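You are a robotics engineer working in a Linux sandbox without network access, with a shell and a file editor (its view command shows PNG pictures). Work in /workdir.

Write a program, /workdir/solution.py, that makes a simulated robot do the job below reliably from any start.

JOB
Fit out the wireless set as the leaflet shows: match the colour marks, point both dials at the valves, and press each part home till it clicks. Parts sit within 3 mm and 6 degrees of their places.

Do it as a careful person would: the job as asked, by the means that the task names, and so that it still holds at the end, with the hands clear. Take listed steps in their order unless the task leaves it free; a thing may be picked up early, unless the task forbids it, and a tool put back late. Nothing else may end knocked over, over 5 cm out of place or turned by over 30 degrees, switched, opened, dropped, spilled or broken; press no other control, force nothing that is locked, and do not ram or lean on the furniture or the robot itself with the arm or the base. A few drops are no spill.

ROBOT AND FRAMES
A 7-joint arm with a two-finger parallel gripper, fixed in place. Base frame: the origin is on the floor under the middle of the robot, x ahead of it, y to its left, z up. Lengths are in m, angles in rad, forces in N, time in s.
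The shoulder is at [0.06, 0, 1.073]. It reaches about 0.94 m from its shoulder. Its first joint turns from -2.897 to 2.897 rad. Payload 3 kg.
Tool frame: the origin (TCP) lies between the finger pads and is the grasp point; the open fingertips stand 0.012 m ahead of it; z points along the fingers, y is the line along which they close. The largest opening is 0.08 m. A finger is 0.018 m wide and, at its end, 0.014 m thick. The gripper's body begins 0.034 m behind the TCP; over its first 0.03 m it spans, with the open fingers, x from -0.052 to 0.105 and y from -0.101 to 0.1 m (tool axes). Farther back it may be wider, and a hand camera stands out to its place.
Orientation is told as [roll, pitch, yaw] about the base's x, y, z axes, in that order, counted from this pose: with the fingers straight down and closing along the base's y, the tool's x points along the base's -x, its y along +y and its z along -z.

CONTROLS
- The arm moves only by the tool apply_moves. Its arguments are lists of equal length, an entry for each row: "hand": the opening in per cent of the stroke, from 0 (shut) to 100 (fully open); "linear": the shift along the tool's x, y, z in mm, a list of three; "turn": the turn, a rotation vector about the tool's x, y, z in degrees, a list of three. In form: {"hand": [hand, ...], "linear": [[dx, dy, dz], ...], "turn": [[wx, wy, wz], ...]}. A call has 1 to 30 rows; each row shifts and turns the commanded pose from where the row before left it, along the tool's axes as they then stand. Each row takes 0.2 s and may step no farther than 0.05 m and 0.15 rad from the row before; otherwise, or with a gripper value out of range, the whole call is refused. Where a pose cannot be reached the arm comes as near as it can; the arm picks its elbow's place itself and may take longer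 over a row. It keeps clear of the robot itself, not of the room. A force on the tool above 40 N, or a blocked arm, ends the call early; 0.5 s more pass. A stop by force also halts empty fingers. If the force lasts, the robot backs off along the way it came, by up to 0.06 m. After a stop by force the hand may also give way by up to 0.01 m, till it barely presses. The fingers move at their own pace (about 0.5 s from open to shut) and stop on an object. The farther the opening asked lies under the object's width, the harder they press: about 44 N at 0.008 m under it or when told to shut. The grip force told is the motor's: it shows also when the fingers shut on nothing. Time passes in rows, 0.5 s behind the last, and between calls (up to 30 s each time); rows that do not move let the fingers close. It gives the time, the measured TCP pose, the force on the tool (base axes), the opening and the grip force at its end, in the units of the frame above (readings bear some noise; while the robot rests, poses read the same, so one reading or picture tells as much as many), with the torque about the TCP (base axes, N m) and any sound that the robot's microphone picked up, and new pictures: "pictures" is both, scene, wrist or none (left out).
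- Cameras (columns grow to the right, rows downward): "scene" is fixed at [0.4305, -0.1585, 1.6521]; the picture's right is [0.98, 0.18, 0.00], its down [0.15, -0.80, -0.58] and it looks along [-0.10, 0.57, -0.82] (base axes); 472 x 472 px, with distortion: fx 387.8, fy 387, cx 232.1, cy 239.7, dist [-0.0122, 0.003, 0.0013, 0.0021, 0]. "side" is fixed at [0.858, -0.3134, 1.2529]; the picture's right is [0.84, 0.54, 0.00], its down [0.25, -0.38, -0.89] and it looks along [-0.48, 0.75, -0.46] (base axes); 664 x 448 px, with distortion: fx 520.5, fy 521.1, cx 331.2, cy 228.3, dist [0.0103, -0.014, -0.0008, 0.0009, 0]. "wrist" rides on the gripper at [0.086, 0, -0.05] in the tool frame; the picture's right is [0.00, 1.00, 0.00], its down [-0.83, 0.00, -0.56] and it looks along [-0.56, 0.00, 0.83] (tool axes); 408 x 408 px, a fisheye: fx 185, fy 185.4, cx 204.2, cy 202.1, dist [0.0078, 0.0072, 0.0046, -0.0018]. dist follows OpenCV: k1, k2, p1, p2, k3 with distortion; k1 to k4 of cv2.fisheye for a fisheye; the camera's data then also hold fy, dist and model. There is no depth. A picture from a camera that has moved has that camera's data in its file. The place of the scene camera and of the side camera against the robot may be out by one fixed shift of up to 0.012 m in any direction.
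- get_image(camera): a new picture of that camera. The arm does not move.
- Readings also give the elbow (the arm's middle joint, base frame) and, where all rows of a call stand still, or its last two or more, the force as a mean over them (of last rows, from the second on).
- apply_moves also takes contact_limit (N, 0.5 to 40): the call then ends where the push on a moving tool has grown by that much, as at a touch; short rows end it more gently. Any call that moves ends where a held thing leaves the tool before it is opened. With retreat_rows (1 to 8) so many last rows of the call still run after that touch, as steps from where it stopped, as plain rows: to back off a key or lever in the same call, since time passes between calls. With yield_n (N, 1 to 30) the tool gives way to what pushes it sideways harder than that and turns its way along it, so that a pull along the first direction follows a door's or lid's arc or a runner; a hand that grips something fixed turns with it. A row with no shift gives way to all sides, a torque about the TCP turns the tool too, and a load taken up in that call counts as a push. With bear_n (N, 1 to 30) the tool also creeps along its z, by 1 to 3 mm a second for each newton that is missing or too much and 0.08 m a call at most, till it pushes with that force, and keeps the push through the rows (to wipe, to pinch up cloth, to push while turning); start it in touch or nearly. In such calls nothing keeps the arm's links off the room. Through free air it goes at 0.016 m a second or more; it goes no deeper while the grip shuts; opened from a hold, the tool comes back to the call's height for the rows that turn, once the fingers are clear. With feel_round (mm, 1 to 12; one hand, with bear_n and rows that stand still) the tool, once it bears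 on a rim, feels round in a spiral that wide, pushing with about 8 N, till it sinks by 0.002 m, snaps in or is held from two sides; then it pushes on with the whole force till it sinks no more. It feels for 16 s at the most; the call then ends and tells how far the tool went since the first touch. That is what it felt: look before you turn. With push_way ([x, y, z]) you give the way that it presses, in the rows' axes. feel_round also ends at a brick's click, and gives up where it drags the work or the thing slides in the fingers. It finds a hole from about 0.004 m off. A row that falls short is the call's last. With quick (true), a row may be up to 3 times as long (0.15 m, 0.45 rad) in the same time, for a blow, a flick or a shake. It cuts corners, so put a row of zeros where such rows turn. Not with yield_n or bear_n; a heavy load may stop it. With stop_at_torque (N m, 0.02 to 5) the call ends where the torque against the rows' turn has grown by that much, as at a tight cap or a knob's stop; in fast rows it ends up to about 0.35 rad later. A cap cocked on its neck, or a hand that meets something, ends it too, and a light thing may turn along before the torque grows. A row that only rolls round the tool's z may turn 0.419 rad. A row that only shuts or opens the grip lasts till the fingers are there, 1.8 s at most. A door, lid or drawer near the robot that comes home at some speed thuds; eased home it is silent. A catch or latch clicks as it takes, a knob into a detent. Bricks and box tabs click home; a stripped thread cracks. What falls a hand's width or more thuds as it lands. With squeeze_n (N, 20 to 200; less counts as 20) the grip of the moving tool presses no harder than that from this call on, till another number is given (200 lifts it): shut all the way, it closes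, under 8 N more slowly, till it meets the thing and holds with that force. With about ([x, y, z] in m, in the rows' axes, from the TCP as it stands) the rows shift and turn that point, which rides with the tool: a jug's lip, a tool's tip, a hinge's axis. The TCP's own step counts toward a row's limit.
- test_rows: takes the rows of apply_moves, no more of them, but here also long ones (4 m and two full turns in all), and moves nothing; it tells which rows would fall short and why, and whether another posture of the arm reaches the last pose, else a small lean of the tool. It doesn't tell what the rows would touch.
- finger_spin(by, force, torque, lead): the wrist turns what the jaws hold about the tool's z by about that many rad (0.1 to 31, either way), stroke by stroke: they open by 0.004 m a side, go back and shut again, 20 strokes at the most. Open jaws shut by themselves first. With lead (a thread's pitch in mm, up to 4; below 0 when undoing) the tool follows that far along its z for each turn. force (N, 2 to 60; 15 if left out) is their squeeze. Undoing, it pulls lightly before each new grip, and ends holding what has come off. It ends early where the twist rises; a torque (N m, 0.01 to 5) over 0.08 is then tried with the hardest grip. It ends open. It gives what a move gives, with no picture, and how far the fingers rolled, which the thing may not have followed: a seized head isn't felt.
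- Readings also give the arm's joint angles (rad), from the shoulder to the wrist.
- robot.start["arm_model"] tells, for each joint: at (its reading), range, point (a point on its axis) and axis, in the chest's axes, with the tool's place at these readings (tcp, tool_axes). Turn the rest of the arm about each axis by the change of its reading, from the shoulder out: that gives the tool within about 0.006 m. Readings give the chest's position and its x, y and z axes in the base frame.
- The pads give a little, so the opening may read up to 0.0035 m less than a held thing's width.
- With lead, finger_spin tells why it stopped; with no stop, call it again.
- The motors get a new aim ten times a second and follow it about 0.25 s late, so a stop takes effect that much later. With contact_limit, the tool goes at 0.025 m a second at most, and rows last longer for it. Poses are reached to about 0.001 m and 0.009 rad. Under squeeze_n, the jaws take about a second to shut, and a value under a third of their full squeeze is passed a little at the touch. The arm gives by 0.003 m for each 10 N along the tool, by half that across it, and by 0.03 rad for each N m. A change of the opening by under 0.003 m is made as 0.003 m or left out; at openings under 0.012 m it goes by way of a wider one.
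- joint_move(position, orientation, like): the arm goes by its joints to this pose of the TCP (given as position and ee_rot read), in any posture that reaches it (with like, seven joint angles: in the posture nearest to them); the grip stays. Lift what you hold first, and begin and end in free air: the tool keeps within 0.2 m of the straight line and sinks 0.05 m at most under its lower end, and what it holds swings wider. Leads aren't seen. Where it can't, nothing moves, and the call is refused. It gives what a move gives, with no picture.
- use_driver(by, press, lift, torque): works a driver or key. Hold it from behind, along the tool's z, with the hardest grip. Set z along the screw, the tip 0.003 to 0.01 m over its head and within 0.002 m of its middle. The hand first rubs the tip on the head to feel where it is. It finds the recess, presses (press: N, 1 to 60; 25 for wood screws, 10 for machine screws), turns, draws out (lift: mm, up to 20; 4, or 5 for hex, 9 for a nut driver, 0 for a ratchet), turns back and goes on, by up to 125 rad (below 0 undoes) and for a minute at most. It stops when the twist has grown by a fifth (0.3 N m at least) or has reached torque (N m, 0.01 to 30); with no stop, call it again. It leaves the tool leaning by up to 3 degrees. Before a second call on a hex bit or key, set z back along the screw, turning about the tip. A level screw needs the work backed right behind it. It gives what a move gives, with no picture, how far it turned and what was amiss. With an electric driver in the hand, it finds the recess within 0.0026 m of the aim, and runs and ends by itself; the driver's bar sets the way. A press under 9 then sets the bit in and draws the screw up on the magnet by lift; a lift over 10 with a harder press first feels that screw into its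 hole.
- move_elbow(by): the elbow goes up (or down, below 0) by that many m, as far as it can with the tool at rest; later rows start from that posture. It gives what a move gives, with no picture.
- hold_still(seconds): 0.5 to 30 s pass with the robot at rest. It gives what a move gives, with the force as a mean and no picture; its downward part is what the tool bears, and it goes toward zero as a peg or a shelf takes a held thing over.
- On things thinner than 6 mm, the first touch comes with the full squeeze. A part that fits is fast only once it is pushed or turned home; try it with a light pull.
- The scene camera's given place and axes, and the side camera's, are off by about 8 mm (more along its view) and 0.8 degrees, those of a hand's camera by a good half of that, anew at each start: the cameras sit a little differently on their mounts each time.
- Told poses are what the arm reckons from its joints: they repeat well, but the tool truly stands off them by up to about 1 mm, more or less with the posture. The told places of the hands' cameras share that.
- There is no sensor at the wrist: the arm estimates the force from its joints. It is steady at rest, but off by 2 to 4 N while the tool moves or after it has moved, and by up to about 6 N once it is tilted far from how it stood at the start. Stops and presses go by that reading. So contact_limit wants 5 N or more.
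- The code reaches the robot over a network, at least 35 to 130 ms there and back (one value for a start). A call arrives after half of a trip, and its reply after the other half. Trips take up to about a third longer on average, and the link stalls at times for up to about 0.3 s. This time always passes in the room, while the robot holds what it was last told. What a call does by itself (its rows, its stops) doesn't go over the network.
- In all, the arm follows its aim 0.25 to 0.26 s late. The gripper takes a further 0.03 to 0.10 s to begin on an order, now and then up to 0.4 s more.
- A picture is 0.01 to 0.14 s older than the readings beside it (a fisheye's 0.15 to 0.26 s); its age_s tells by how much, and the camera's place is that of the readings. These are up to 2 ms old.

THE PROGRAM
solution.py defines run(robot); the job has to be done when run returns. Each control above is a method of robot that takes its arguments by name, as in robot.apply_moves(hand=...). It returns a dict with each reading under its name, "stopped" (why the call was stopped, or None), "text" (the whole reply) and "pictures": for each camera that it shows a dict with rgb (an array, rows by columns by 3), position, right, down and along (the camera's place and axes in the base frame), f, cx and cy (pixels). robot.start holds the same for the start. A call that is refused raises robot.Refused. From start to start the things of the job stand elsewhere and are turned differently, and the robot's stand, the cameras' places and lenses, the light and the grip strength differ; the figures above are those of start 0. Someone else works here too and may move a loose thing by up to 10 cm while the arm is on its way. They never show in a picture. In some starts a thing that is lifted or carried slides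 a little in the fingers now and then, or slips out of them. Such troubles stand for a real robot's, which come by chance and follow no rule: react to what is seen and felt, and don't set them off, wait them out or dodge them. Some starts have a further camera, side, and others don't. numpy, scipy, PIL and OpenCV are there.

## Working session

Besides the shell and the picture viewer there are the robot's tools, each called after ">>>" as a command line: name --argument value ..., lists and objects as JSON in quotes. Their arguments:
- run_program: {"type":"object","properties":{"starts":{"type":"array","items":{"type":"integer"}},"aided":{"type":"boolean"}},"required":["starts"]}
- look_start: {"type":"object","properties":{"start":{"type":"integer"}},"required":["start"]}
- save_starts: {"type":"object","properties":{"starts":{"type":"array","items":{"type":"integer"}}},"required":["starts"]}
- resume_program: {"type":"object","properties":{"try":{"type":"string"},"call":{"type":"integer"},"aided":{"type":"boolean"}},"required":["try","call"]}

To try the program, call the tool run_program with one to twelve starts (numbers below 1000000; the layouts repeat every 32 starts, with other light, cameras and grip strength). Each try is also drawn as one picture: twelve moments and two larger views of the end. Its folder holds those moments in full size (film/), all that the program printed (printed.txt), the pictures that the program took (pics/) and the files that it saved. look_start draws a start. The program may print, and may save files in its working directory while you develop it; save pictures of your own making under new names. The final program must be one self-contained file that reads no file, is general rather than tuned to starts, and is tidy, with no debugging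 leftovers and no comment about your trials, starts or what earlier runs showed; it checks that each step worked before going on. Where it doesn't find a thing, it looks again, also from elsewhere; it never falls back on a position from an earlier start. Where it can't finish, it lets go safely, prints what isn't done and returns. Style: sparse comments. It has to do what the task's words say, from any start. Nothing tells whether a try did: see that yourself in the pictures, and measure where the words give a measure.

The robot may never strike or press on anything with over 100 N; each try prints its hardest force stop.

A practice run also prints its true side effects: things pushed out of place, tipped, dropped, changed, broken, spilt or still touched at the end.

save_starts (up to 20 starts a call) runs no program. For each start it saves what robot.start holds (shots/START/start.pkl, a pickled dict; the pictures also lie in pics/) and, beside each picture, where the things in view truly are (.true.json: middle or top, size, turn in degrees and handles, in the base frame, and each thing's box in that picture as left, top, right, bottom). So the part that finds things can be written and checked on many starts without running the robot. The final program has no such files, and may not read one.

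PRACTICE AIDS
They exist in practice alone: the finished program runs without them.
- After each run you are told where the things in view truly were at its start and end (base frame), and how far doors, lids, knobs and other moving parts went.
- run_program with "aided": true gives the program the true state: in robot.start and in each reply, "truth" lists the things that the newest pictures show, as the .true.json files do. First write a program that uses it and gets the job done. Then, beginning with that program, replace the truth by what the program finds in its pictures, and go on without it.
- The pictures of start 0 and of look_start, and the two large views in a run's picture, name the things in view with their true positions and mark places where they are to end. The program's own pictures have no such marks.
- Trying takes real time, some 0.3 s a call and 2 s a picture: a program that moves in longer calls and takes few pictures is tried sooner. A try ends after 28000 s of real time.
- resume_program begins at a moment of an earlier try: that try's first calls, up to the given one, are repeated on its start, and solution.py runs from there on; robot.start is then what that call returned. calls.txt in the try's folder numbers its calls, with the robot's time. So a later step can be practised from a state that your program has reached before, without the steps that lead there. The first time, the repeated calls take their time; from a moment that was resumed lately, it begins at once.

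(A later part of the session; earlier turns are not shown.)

View /workdir/v/a.png

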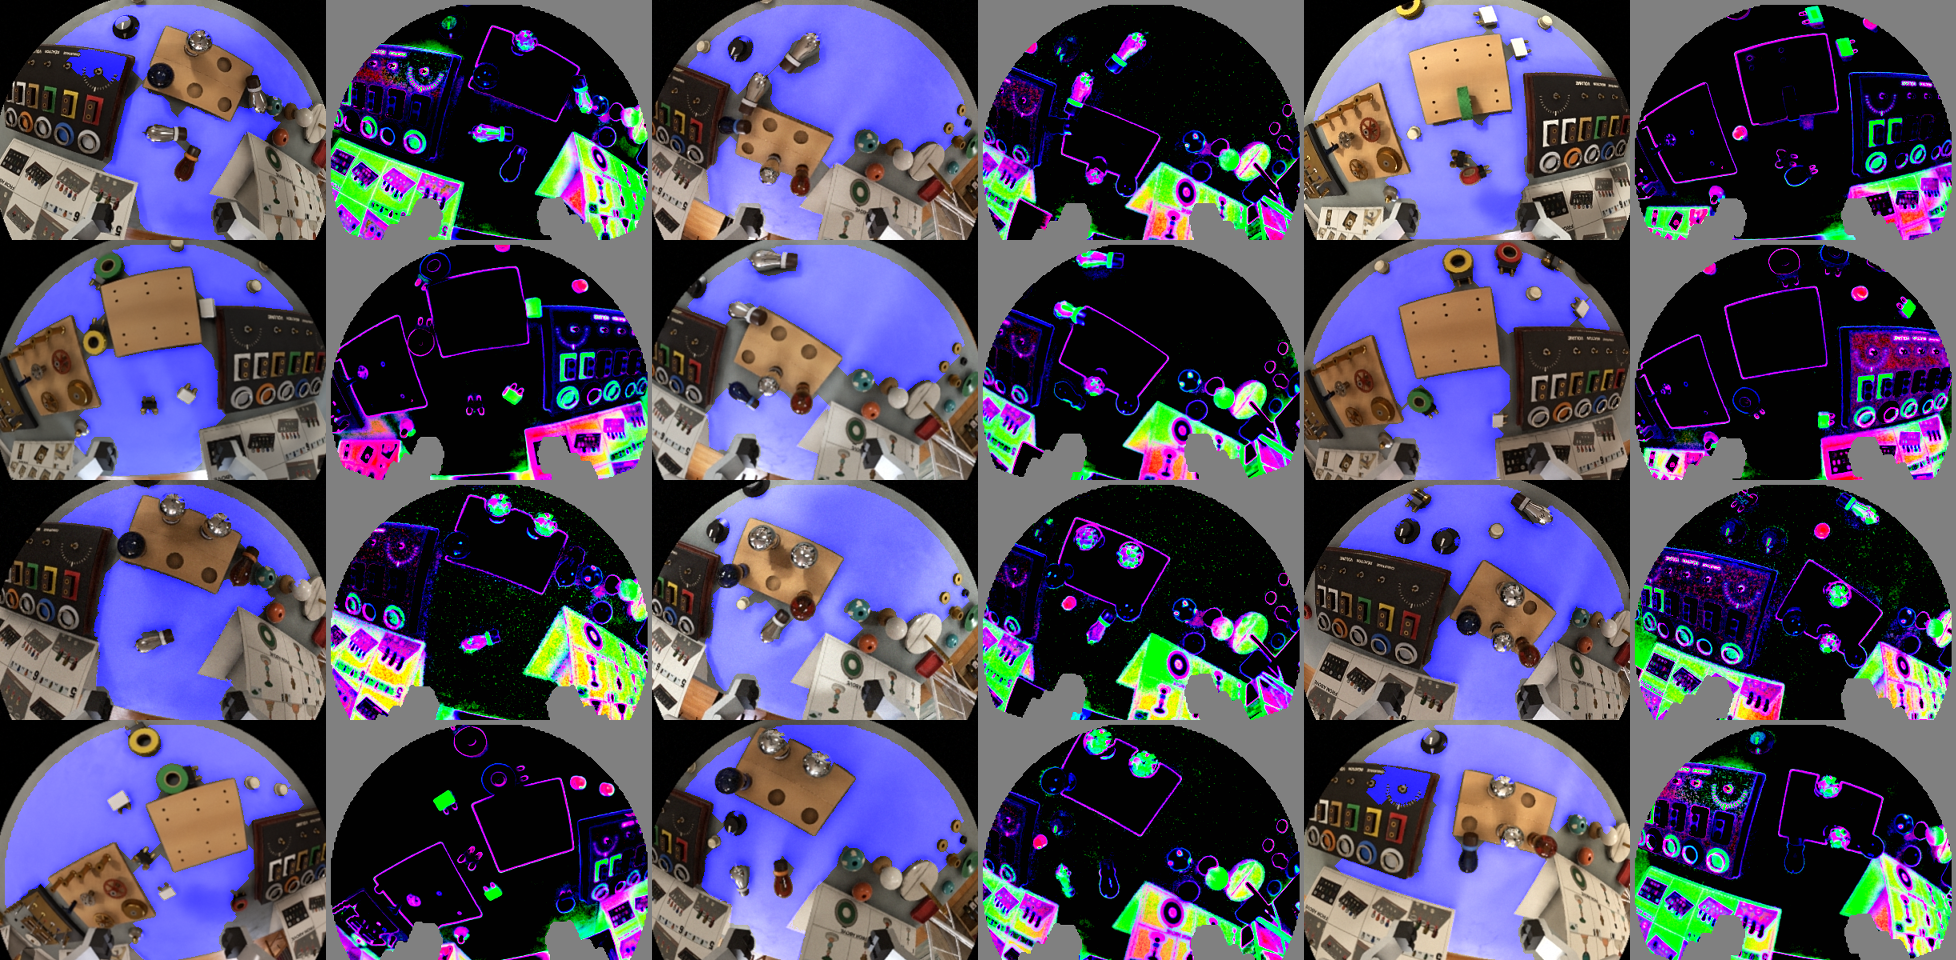

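```bash
cd /workdir && ls -la && wc -l src/*.py && cat src/a_base.py src/b_shape.py
```

```text
total 7108
drwxr-xr-x  9 agent agent    4096 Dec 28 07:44 .
drwxr-xr-x 22 root  root     4096 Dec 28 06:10 ..
drwxr-xr-x  2 agent agent    4096 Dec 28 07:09 __pycache__
-rw-r--r--  1 agent agent    1628 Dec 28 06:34 ba.py
-rw-r--r--  1 agent agent     176 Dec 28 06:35 cal4.npy
-rw-r--r--  1 agent agent    2699 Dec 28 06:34 cam0.py
-rw-r--r--  1 agent agent    1115 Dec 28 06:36 dev.py
-rw-r--r--  1 agent agent    3883 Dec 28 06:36 fitset.py
-rw-r--r--  1 agent agent 7145284 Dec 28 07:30 hand.pkl
-rw-r--r--  1 agent agent    1006 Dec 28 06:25 mont.py
-rw-r--r--  1 agent agent     278 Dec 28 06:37 mount4.pkl
drwxr-xr-x  2 agent agent    4096 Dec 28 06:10 pics
drwxr-xr-x 29 agent agent    4096 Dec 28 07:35 runs
-rw-r--r--  1 agent agent    5306 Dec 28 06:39 sets.pkl
drwxr-xr-x 34 agent agent    4096 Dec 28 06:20 shots
-rw-r--r--  1 agent agent    1000 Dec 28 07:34 solution.py
drwxr-xr-x  2 agent agent    4096 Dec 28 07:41 src
drwxr-xr-x  3 agent agent    4096 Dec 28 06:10 start0
-rw-r--r--  1 agent agent    2360 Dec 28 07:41 sv.py
-rw-r--r--  1 agent agent     769 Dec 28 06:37 t1.py
-rw-r--r--  1 agent agent     967 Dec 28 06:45 t2.py
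-rw-r--r--  1 agent agent    3607 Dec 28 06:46 t3.py
-rw-r--r--  1 agent agent     790 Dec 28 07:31 t4.py
-rw-r--r--  1 agent agent    1091 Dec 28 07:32 t5.py
-rw-r--r--  1 agent agent     452 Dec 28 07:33 t6.py
-rw-r--r--  1 agent agent    1926 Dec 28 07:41 t7.py
-rw-r--r--  1 agent agent     458 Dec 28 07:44 t8.py
-rw-r--r--  1 agent agent     284 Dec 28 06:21 tr.py
drwxr-xr-x  2 agent agent    4096 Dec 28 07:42 v
-rw-r--r--  1 agent agent    1691 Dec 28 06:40 xa.py
-rw-r--r--  1 agent agent    2692 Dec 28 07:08 xb.py
-rw-r--r--  1 agent agent    3669 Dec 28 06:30 xl.py
   65 src/a_base.py
  133 src/b_shape.py
  103 src/c_model.py
  242 src/d_view.py
   46 src/e_find.py
  111 src/f_arm.py
  700 total
"""Fits out the wireless set: knobs, dials, links and detector, coils, valves."""
import os

os.environ.setdefault("OPENBLAS_NUM_THREADS", "1")

import cv2
import numpy as np
from scipy import ndimage
from scipy.optimize import least_squares
from scipy.spatial.transform import Rotation

cv2.setNumThreads(1)

MM = 0.001
DEG = np.pi / 180
EX, EY, EZ = np.eye(3)
DOWN = np.diag([-1.0, 1.0, -1.0])


# ---------------------------------------------------------------- geometry

def unit(v):
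    v = np.asarray(v, float)
    return v / (np.linalg.norm(v, axis=-1, keepdims=True) + 1e-12)


def rot(vector):
    return Rotation.from_rotvec(vector).as_matrix()


def rotvec(matrix):
    return Rotation.from_matrix(matrix).as_rotvec()


def angle(a, b):
    return np.arccos(np.clip(unit(a) @ unit(b), -1, 1))


def turn_onto(a, b):
    return rot(unit(np.cross(a, b)) * angle(a, b))


class Pose:
    def __init__(self, p=(0, 0, 0), R=np.eye(3)):
        self.p, self.R = np.array(p, float), np.array(R, float)

    def __call__(self, points):
        return np.asarray(points) @ self.R.T + self.p

    def __matmul__(self, other):
        return Pose(self(other.p), self.R @ other.R)

    def inv(self):
        return Pose(-self.R.T @ self.p, self.R.T)

    def shifted(self, by):
        return Pose(self.p + by, self.R)

    def turned(self, by, about=None):
        about = self.p if about is None else about
        return Pose(about + by @ (self.p - about), by @ self.R)

    def towards(self, other, share):
        turn = rot(share * rotvec(other.R @ self.R.T))
        return Pose(self.p + share * (other.p - self.p), turn @ self.R)


# ---------------------------------------------------------------- solid models

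class Shape:
    """Boxes and turned surfaces, given in mm, each with a material."""

    def __init__(self, step=2.0):
        self.step = step * MM
        self.boxes, self.cones, self.circles, self.lines = [], [], [], []
        self.skins = {}

    def box(self, material, centre, size, edges=True):
        centre, half = np.array(centre) * MM, np.array(size) * MM / 2
        self.boxes.append((centre, half, MATERIAL[material]))
        for axis in range(3 if edges else 0):
            a, b = np.eye(3)[[(axis + 1) % 3, (axis + 2) % 3]] * half
            reach = np.eye(3)[axis] * half
            for corner in (a + b, a - b, b - a, -a - b):
                if min(size) > 0.5 or corner[2] > 0:
                    self.lines.append((centre + corner - reach, centre + corner + reach))
        return self

    def turned(self, centre, profile, axis=2):
        """profile: (radius, height, material up to the next point), anticlockwise."""
        frame = Pose(np.array(centre) * MM, np.roll(np.eye(3), 2 - axis, axis=1))
        points = np.array([row[:2] for row in profile], float) * MM
        steps = unit(np.diff(points, axis=0))
        normals = steps[:, ::-1] * [1, -1]
        for i, row in enumerate(profile[:-1]):
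            self.cones.append((frame, *points[i], *points[i + 1], MATERIAL[row[2]]))
        for i, (radius, height) in enumerate(points):
            before, after = max(i - 1, 0), min(i, len(steps) - 1)
            marked = (before == after or steps[before] @ steps[after] < 0.7
                      or profile[before][2] != profile[after][2])
            if radius > 0:
                self.circles.append((frame, radius, height, marked, normals[[before, after]]))
        return self

    def cast(self, origin, rays):
        """Depth and material (-1 for none) along each ray."""
        depth, material = np.full(len(rays), np.inf), np.full(len(rays), -1)

        def keep(t, valid, kind):
            nearer = valid & (t > 0) & (t < depth)
            depth[nearer], material[nearer] = t[nearer], kind

        with np.errstate(all="ignore"):
            inverse = 1 / rays
            for centre, half, kind in self.boxes:
                mid, spread = (centre - origin) * inverse, np.abs(half * inverse)
                enter = (mid - spread).max(1)
                keep(enter, enter <= (mid + spread).min(1), kind)
            last = None
            for frame, r0, h0, r1, h1, kind in self.cones:
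                if frame is not last:
                    last = frame
                    ox, oy, oz = ((origin - frame.p) @ frame.R).T
                    dx, dy, dz = (rays @ frame.R).T
                    dd, od, oo = dx * dx + dy * dy, ox * dx + oy * dy, ox * ox + oy * oy
                if abs(h1 - h0) < 1e-6:
                    t = (h0 - oz) / dz
                    square = dd * t * t + 2 * od * t + oo
                    keep(t, (square - r0 * r0) * (square - r1 * r1) <= 0, kind)
                    continue
                slope = (r1 - r0) / (h1 - h0)
                radius, growth = r0 + slope * (oz - h0), slope * dz
                a, b = dd - growth * growth, od - radius * growth
                root = np.sqrt(b * b - a * (oo - radius * radius))
                for t in ((-b - root) / a, (-b + root) / a):
                    height = oz + t * dz
                    keep(t, (height - h0) * (height - h1) <= 0, kind)
        return depth, material

    def shares(self, length, least=1):
        count = max(least, int(length / self.step))
        return (np.arange(count)[:, None] + 0.5) / count

    def outline(self, eye):
        """Points and tangents of all edges and silhouettes as seen from eye."""
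        lines, points, tangents = list(self.lines), [], []
        for frame, r0, h0, r1, h1, _ in self.cones:
            e = frame.inv()(eye)
            if abs(h1 - h0) < 1e-6:
                continue
            cosine = (r0 + (r1 - r0) / (h1 - h0) * (e[2] - h0)) / (np.hypot(*e[:2]) + 1e-9)
            for side in (-1, 1) if abs(cosine) < 1 else ():
                at = np.arctan2(e[1], e[0]) + side * np.arccos(cosine)
                out = np.array([np.cos(at), np.sin(at), 0])
                lines.append((frame(r0 * out + h0 * EZ), frame(r1 * out + h1 * EZ)))
        for a, b in lines:
            points.append(a + self.shares(np.linalg.norm(b - a)) * (b - a))
            tangents.append(np.broadcast_to(unit(b - a), points[-1].shape))
        for frame, radius, height, marked, normals in self.circles:
            at = 2 * np.pi * self.shares(2 * np.pi * radius, 8)
            out = np.cos(at) * EX + np.sin(at) * EY
            if not marked:
                sight = frame.inv()(eye) - radius * out - height * EZ
                facing = np.c_[(sight * out).sum(1), sight[:, 2]] @ normals.T
                out = out[facing.prod(1) < 0]
            points.append(frame(radius * out + height * EZ))
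            tangents.append(out[:, [1, 0, 2]] * [-1, 1, 0] @ frame.R.T)
        return np.vstack(points), np.vstack(tangents)

    def skin(self, step):
        """Evenly spread surface points with their normals, materials and areas."""
        if step not in self.skins:
            patches = []

            def spread(length):
                count = max(1, round(length / (step * MM)))
                return (np.arange(count) + 0.5) / count

            for centre, half, kind in self.boxes:
                for normal in np.vstack([np.eye(3), -np.eye(3)]):
                    a, b = (np.roll(np.abs(normal), k) * 2 * half for k in (1, 2))
                    u, v = np.meshgrid(spread(a.sum()) - 0.5, spread(b.sum()) - 0.5)
                    points = centre + normal * half + u.reshape(-1, 1) * a + v.reshape(-1, 1) * b
                    patches.append((points, normal, kind, a.sum() * b.sum()))
            for frame, r0, h0, r1, h1, kind in self.cones:
                length = np.hypot(r1 - r0, h1 - h0)
                shares = spread(length)
                for share in shares:
                    radius, height = r0 + share * (r1 - r0), h0 + share * (h1 - h0)
                    at = 2 * np.pi * (spread(2 * np.pi * radius)[:, None] + share)
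                    out = np.cos(at) * EX + np.sin(at) * EY
                    normals = unit(out * (h1 - h0) - EZ * (r1 - r0)) @ frame.R.T
                    patches.append((frame(radius * out + height * EZ), normals, kind,
                                    2 * np.pi * radius * length / len(shares)))
            table = np.vstack([np.c_[p, np.broadcast_to(n, p.shape), np.tile((k, a / len(p)), (len(p), 1))]
                               for p, n, k, a in patches])
            self.skins[step] = table[:, :3], table[:, 3:6], table[:, 6].astype(int), table[:, 7]
        return self.skins[step]
```

```bash
cd /workdir && cat src/c_model.py src/d_view.py
```

```text
# Log brightness, redness and blueness of each material against the table: mean and spread.
COLOURS = dict(
    table=(0.0, 0.08, 0.0, 0.012, 0.0, 0.012), shadow=(-0.35, 0.25, 0.0, 0.02, 0.0, 0.018),
    wood=(-0.05, 0.25, 0.28, 0.04, -0.33, 0.05), black=(-1.25, 0.4, 0.06, 0.05, 0.0, 0.045),
    white=(0.45, 0.25, 0.025, 0.03, 0.01, 0.025), cream=(0.2, 0.35, 0.085, 0.03, -0.13, 0.04),
    brass=(-0.45, 0.4, 0.19, 0.08, -0.36, 0.15), red=(-0.7, 0.35, 1.0, 0.17, -0.06, 0.07),
    yellow=(-0.15, 0.4, 0.18, 0.06, -0.82, 0.15), green=(-0.55, 0.35, -0.52, 0.14, -0.51, 0.09),
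    blue=(-0.7, 0.4, -0.15, 0.15, 0.45, 0.15), orange=(-0.4, 0.4, 0.52, 0.08, -0.55, 0.13),
    brown=(-1.2, 0.4, 0.28, 0.09, -0.1, 0.1), silver=(-0.15, 0.35, 0.09, 0.08, -0.04, 0.08),
    blue_glass=(-1.25, 0.35, 0.02, 0.12, 0.33, 0.17), glass=(-0.65, 0.45, 0.06, 0.08, -0.06, 0.1),
    orange_glass=(-1.1, 0.3, 0.65, 0.18, -0.27, 0.14), hole=(-1.5, 0.4, 0.25, 0.12, -0.3, 0.15))
MATERIAL = {name: i for i, name in enumerate(COLOURS)}
MEAN, SPREAD = np.array(list(COLOURS.values())).reshape(-1, 3, 2).transpose(2, 0, 1)
TINT = np.exp(MEAN @ [[1, 1, 1], [2 / 3, -1 / 3, -1 / 3], [-1 / 3, -1 / 3, 2 / 3]])

# Places on the set, in mm from the middle of its underside: x to the right, y to the back.
DECK, BLOCK_TOP = 40.5, 54.3
SHAFT_ROW, SOCKET_ROW, VALVE_ROW = -67.4, 4.6, 70.8
KNOB_SHAFTS, DIAL_SHAFTS = (-50, 0, 50), (-118, 118)
SOCKETS = (("red", -122), ("yellow", -68), ("green", -14), ("brass", 38),
           ("white", 84), ("white", 128))
HOLDERS = (("white", -124), ("blue", -62), ("white", 0), ("orange", 62), ("white", 124))


def set_shape():
    shape = Shape(3).box("black", (0, 0, DECK - 2), (318, 208.5, 4))
    for colour, x in SOCKETS:
        shape.box(colour, (x, SOCKET_ROW, DECK), (34, 53, 0.2))
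        shape.box("brown", (x, SOCKET_ROW, (DECK + BLOCK_TOP) / 2), (17.6, 37.4, BLOCK_TOP - DECK))
        for y in (-9.5, 9.5):
            shape.turned((x, SOCKET_ROW + y, BLOCK_TOP + 0.1),
                         [(4.4, 0, "brass"), (1.9, 0, "hole"), (0, 0, "hole")])
    for colour, x in HOLDERS:
        shape.turned((x, VALVE_ROW, DECK + 0.1),
                     [(26, 0, colour), (18, 0, "hole"), (18, 8.3, "silver"), (14.3, 8.3, "hole"),
                      (14.3, 0, colour), (0, 0, colour)])
    for x in KNOB_SHAFTS + DIAL_SHAFTS:
        shape.turned((x, SHAFT_ROW, DECK),
                     [(5.6, 2, "silver"), (2.7, 2, "brass"), (2.7, 12, "brass"), (0, 12, "brass")])
    return shape


SET = set_shape()


def with_pins(shape):
    for y in (-9.5, 9.5):
        shape.turned((0, y, 0), [(0, -12, "brass"), (1.2, -12, "brass"), (2, -10, "brass"),
                                 (2, 0, "brass")])
    return shape


def coil_shape(colour, radius):
    shape = with_pins(Shape().box("black", (0, 0, 6.5), (16, 32, 13)))
    return shape.turned((0, 0, 12 + radius),
                        [(11.5, -8, "wood"), (13.3, -8, colour), (radius, -8, colour),
                         (radius, 8, colour), (13.3, 8, "wood"), (11.5, 8, "hole"),
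                         (11.5, -8, "hole")], axis=0)


def detector_shape():
    shape = with_pins(Shape().box("black", (0, 0, 6.5), (16, 34, 13)))
    return shape.turned((0, 0, 21.4), [(0, -17, "brass"), (8.7, -17, "brass"), (8.7, -11, "brass"),
                                       (7.5, -11, "glass"), (7.5, 11, "brass"), (8.7, 11, "brass"),
                                       (8.7, 17, "brass"), (0, 17, "brass")], axis=1)


def round_shape(material, profile):
    return Shape().turned((0, 0, 0), [(radius, height, material) for radius, height in profile])


def valve_shape(band, glass):
    bulb = ((13.2, 27), (13.7, 34), (16.5, 42), (19, 50), (20, 58), (19.8, 65), (16, 71), (11, 76),
            (3, 81), (0, 87))
    return Shape().turned((0, 0, 0), [(0, 0, "brown"), (13.1, 0, "brown"), (13.1, 17, "brown"),
                                      (14, 17, band), (14, 24.5, "brown")]
                          + [(radius, height, glass) for radius, height in bulb])


SHAPES = dict(
    knob=round_shape("cream", [(0, 0), (12.3, 0), (12.3, 4), (10.7, 5), (10.7, 18), (7, 21.5), (0, 21.5)]),
    dial=round_shape("black", [(0, 0), (26.7, 0), (26.7, 2.4), (16, 6), (16, 22.3), (14, 24.5), (0, 24.5)]
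                     ).box("white", (0, 7, 24.5), (2.5, 14, 0.2)),
    link=with_pins(Shape().box("white", (0, 0, 12), (16, 34, 24))),
    detector=detector_shape(),
    red=coil_shape("red", 21), yellow=coil_shape("yellow", 23), green=coil_shape("green", 25),
    silver=valve_shape("white", "silver"), blue=valve_shape("blue", "blue_glass"),
    orange=valve_shape("orange", "orange_glass"))


def finger_shape(opening, shape=None):
    shape, inner = shape or Shape(), opening / MM / 2
    for side in (-1, 1):
        shape.box("black", (0, side * (inner + 7.3), 2.5), (18, 14.6, 19))
        shape.box("white", (0, side * (inner + 14), -11), (20, 14, 10))
        shape.box("white", (0, side * (inner + 20), -25), (23, 14, 20))
    return shape


def palm_shape():
    return Shape().box("white", (0, 0, -47), (39, 204, 26)).box("white", (0, 0, -86), (52, 206, 52))


# ---------------------------------------------------------------- pictures

class View:
    """A picture with its camera; mount is the correction to the camera's told place."""

    def __init__(self, picture, mount=None, tool=None, opening=0.08):
        self.data, self.rgb = picture, picture["rgb"]
        u, _, v = np.linalg.svd(np.array([picture[k] for k in ("right", "down", "along")]).T)
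        self.told = Pose(picture["position"], u @ v)
        self.mount = Pose() if mount is None else mount
        self.tool, self.hand = tool, finger_shape(opening, palm_shape())
        self.fisheye = picture["model"] == "fisheye"
        self.focal = np.array([picture["f"], picture["fy"]])
        self.middle = np.array([picture["cx"], picture["cy"]])
        self.image = self.rgb.astype(np.float32) / 150

    @property
    def pose(self):
        return self.told @ self.mount

    def bend(self, theta):
        k, square = self.data["dist"], theta * theta
        return 1 + square * (k[0] + square * (k[1] + square * (k[2] + square * k[3])))

    def project(self, points):
        pose = self.pose
        local = (points - pose.p) @ pose.R
        flat, z = local[..., :2], local[..., 2:]
        if self.fisheye:
            radius = np.hypot(flat[..., :1], flat[..., 1:]) + 1e-12
            theta = np.minimum(np.arctan2(radius, z), 1.5)
            return flat * (theta * self.bend(theta) / radius) * self.focal + self.middle
        flat = flat / np.maximum(z, 1e-3)
        square = np.minimum((flat * flat).sum(-1, keepdims=True), 2)
        k = self.data["dist"]
        return flat * (1 + square * (k[0] + square * k[1])) * self.focal + self.middle

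    def rays(self, pixels):
        flat = (pixels - self.middle) / self.focal
        radius = theta = np.linalg.norm(flat, axis=-1, keepdims=True) + 1e-12
        if not self.fisheye:
            return unit(np.concatenate([flat, np.ones_like(radius)], -1)) @ self.pose.R.T
        for _ in range(5):
            theta = radius / self.bend(np.minimum(theta, 1.5))
        return np.concatenate([flat / radius * np.sin(theta), np.cos(theta)], -1) @ self.pose.R.T

    def sees(self, points):
        pixels, size = self.project(points), np.array(self.rgb.shape[1::-1])
        inside = ((pixels > 3) & (pixels < size - 4)).all(1)
        if self.fisheye:
            inside &= np.linalg.norm(pixels - self.middle, axis=1) < size[0] / 2 - 2
        return inside & ~self.hidden(points, self.hand, self.tool) if self.tool else inside

    def hidden(self, points, shape, pose, slack=0.8 * MM):
        eye = pose.inv()(self.pose.p)
        sight = pose.inv()(points) - eye
        return shape.cast(eye, unit(sight))[0] < np.linalg.norm(sight, axis=1) - slack


def sample(image, pixels):
    """Bilinear look-up at an array of pixels with two leading axes."""
    return cv2.remap(image, pixels.astype(np.float32), None, cv2.INTER_LINEAR,
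                     borderMode=cv2.BORDER_REPLICATE)


class Edges:
    """The visible edges of a shape in one view, matched to the picture along their normals."""

    def __init__(self, view, shape, pose, others=()):
        eye = pose.inv()(view.pose.p)
        points, tangents = shape.outline(eye)
        sight = points - eye
        across = unit(np.cross(sight, tangents))
        world = pose(points)
        good = view.sees(world) & ~view.hidden(world, shape, pose)
        good &= np.abs((unit(sight) * tangents).sum(1)) < 0.95
        for other, at in others:
            good &= ~view.hidden(world, other, at, 2 * MM)
        sight, across = sight[good], across[good]
        apart = np.linalg.norm(sight, axis=1, keepdims=True) * 0.9 / view.focal[0]
        sides = [shape.cast(eye, unit(sight + s * apart * across))[1] for s in (-1, 1)]
        self.view, self.points, self.across, self.sides = view, points[good], across, sides
        self.index = np.flatnonzero(good)
        self.tangents = tangents[good]
        self.change = TINT[np.maximum(sides[1], 0)] - TINT[np.maximum(sides[0], 0)]
        self.plain = np.linalg.norm(self.change, axis=1) < 0.45

    def match(self, pose, reach):
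        """Finds the nearest fitting edge within reach pixels; sets found and weight."""
        view, world = self.view, pose(self.points)
        at = view.project(world)
        along = unit(view.project(world + self.tangents @ pose.R.T * 1e-4) - at)
        normal = along[:, ::-1] * [1, -1]
        sideways = view.project(world + self.across @ pose.R.T * 1e-4) - at
        self.normal = normal = normal * np.sign((normal * sideways).sum(1, keepdims=True))
        self.found, self.weight = at, np.zeros(len(at))
        if not len(at):
            return
        offsets = np.arange(-reach - 1, reach + 1.01, 0.25)
        line = at[:, None] + offsets[None, :, None] * normal[:, None]
        profile = sum(sample(view.image, line + s * along[:, None]) for s in (-0.7, 0, 0.7)) / 3
        slope = (profile[:, 6:] - profile[:, :-6]) / 1.5
        strength = np.where(self.plain[:, None], np.linalg.norm(slope, axis=2),
                            np.einsum("nkc,nc->nk", slope, unit(self.change)))
        offsets = offsets[4:-4]
        before, peak, after = strength[:, :-2], strength[:, 1:-1], strength[:, 2:]
        merit = np.where((peak >= before) & (peak > after), np.maximum(peak, 0), 0)
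        best = (np.sqrt(merit) * np.exp(-0.5 * (offsets / (0.8 * reach)) ** 2)).argmax(1)
        rows = np.arange(len(at))
        before, peak, after, merit = (a[rows, best] for a in (before, peak, after, merit))
        fine = 0.125 * (after - before) / np.maximum(2 * peak - before - after, 1e-6)
        self.found = at + normal * (offsets[best] + np.clip(fine, -0.125, 0.125))[:, None]
        self.weight = np.clip((merit - 0.03) / 0.15, 0, 1) * np.where(self.plain, 0.3, 1)

    def errors(self, pose):
        """Pixel errors, world points and the errors' gradients by those points."""
        world = pose(self.points)
        moved = self.view.project(world + np.vstack([np.zeros(3), np.eye(3)])[:, None] * 1e-5)
        offsets = ((moved - self.found) * self.normal).sum(2)
        return offsets[0], world, (offsets[1:] - offsets[0]).T / 1e-5


def stiffness(shift, turn, axes=np.eye(3)):
    """Weights of a pose prior, from its spreads in mm and degrees along the given axes."""
    weights = np.zeros((6, 6))
    weights[:3, :3] = axes @ np.diag(1 / (np.ones(3) * shift * MM) ** 2) @ axes.T
    weights[3:, 3:] = axes @ np.diag(1 / (np.ones(3) * turn * DEG) ** 2) @ axes.T
    return weights


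FLAT = stiffness((30, 30, 0.05), (0.02, 0.02, 30))


def refine(shape, pose, views, prior, reaches=(4, 3, 2, 1.5), others=(), pivot=(0, 0, 0),
           with_mount=False, anchor=None):
    """Fits the pose to the edges in the views; returns it with the share of edges that agree.

    With with_mount, the views' common mount is fitted too."""
    anchor, mount, share = anchor or pose, views[0].mount, 0.0
    size = 12 if with_mount else 6
    weights = np.zeros((12, 12))
    weights[:6, :6], weights[6:, 6:] = prior, stiffness((5, 5, 12), 0.6)
    for reach in reaches:
        rows, errors, trust, clear = [], [], [], []
        for view in views:
            edges = Edges(view, shape, pose, others)
            edges.match(pose, reach)
            error, world, slope = edges.errors(pose)
            eye = view.pose
            rows.append(np.c_[slope, np.cross(world - pose(pivot), slope),
                              -slope @ eye.R, -np.cross(world - eye.p, slope) @ eye.R])
            errors.append(error), trust.append(edges.weight), clear.append(~edges.plain)
        rows = np.vstack(rows)[:, :size]
        errors, trust, clear = (np.concatenate(a) for a in (errors, trust, clear))
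        if clear.sum() < 8:
            return pose, 0.0
        off = np.r_[pose(pivot) - anchor(pivot), rotvec(pose.R @ anchor.R.T),
                    mount.p, rotvec(mount.R)][:size]
        step, hold = np.zeros(size), weights[:size, :size]
        for _ in range(6):
            w = trust / (1 + ((errors + rows @ step) / (0.3 * reach)) ** 2)
            step = -np.linalg.solve(rows.T @ (rows * w[:, None]) + hold,
                                    rows.T @ (w * errors) + hold @ off)
        pose = pose.turned(rot(step[3:6]), pose(pivot)).shifted(step[:3])
        if with_mount:
            better = mount @ Pose(step[6:9], rot(step[9:]))
            mount.p, mount.R = better.p, better.R
        share = np.mean(((np.abs(errors + rows @ step) < 0.8) & (trust > 0.2))[clear])
    return pose, share


def plan_view(view, xs, ys, z):
    """The picture laid onto a level plane, with the mask of what it shows."""
    points = np.stack(np.broadcast_arrays(xs[None, :], ys[:, None], z), -1)
    seen = view.sees(points.reshape(-1, 3)).reshape(points.shape[:2])
    return sample(view.image, view.project(points)) * seen[..., None], seen


def find_set(view, table, near=None):
    """The set's pose by its pattern of colour marks, with the strength of the match."""
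    cell, centre, span = 4 * MM, (0.2, 0.0), 1.1
    if near is not None:
        cell, centre, span = 2 * MM, near.p[:2], 0.26
    xs, ys = (np.arange(c - span, c + span, cell) for c in centre)
    plan = plan_view(view, xs, ys, table + DECK * MM)[0].astype(np.float32)
    ticks = np.arange(-round(0.2 / cell), round(0.2 / cell) + 1) * cell
    grid = np.stack(np.broadcast_arrays(ticks[None, :], ticks[:, None], -2.0), -1)
    material = SET.cast(2 * EZ, unit(grid.reshape(-1, 3)))[1].reshape(grid.shape[:2])
    pattern = TINT[np.maximum(material, 0)].astype(np.float32)

    def contrast(image):
        image = np.dstack([image.mean(2), 2 * (image[..., 0] - image[..., 1]),
                           2 * (image[..., 1] - image[..., 2])])
        return cv2.GaussianBlur(image, (0, 0), 1) - cv2.GaussianBlur(image, (0, 0), 0.02 / cell)

    plan, pattern, best = contrast(plan), contrast(pattern), (-1.0, None)
    pattern *= ndimage.binary_dilation(material >= 0, iterations=2)[..., None]
    facing = 0 if near is None else rotvec(near.R)[2] / DEG
    for turn in np.arange(0, 360, 4.0) if near is None else facing + np.arange(-5, 5.1, 1):
        spin = cv2.getRotationMatrix2D((len(ticks) // 2,) * 2, -turn, 1)
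        match = cv2.matchTemplate(plan, cv2.warpAffine(pattern, spin, pattern.shape[:2]),
                                  cv2.TM_CCORR)
        energy = cv2.boxFilter((plan * plan).sum(2), -1, (int(0.28 / cell),) * 2, normalize=False)
        half = len(ticks) // 2
        match /= np.sqrt((energy[half:-half, half:-half] + 20) * (pattern * pattern).sum())
        row, column = np.unravel_index(match.argmax(), match.shape)
        if match[row, column] > best[0]:
            where = (xs[column + half], ys[row + half], table)
            best = match[row, column], Pose(where, rot(EZ * turn * DEG))
    return best[1], best[0]


LOOSE = stiffness(30, 3)


def calibrate(views, near):
    """Fits the camera's mount and the set's pose to views from several sides."""
    found = []
    for view in views:
        pose, _ = find_set(view, near.p[2], near)
        pose, share = refine(SET, pose, [view], LOOSE, (9, 6, 4, 3, 2))
        if share > 0.5:
            found.append((view, view.pose.inv() @ pose))
    if len(found) < 3:
        return None
    corners = np.array([[x, y, DECK] for x in (-150, 150) for y in (-100, 100)]) * MM

    def unpack(x):
        return Pose(x[:3], rot(x[3:6])), near.turned(rot(EZ * x[9])).shifted(x[6:9])

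    def errors(x):
        mount, pose = unpack(x)
        gaps = [(view.told @ mount @ seen)(corners) - pose(corners) for view, seen in found]
        return np.r_[np.ravel(gaps), 0.1 * x[:3]] / MM

    mount, pose = unpack(least_squares(errors, np.zeros(10), loss="soft_l1").x)
    views[0].mount.p, views[0].mount.R = mount.p, mount.R
    pose, share = refine(SET, pose, views, stiffness(30, (0.05, 0.05, 30)), (4, 3, 2, 1.5, 1.5),
                         with_mount=True)
    return pose if share > 0.5 else None
```

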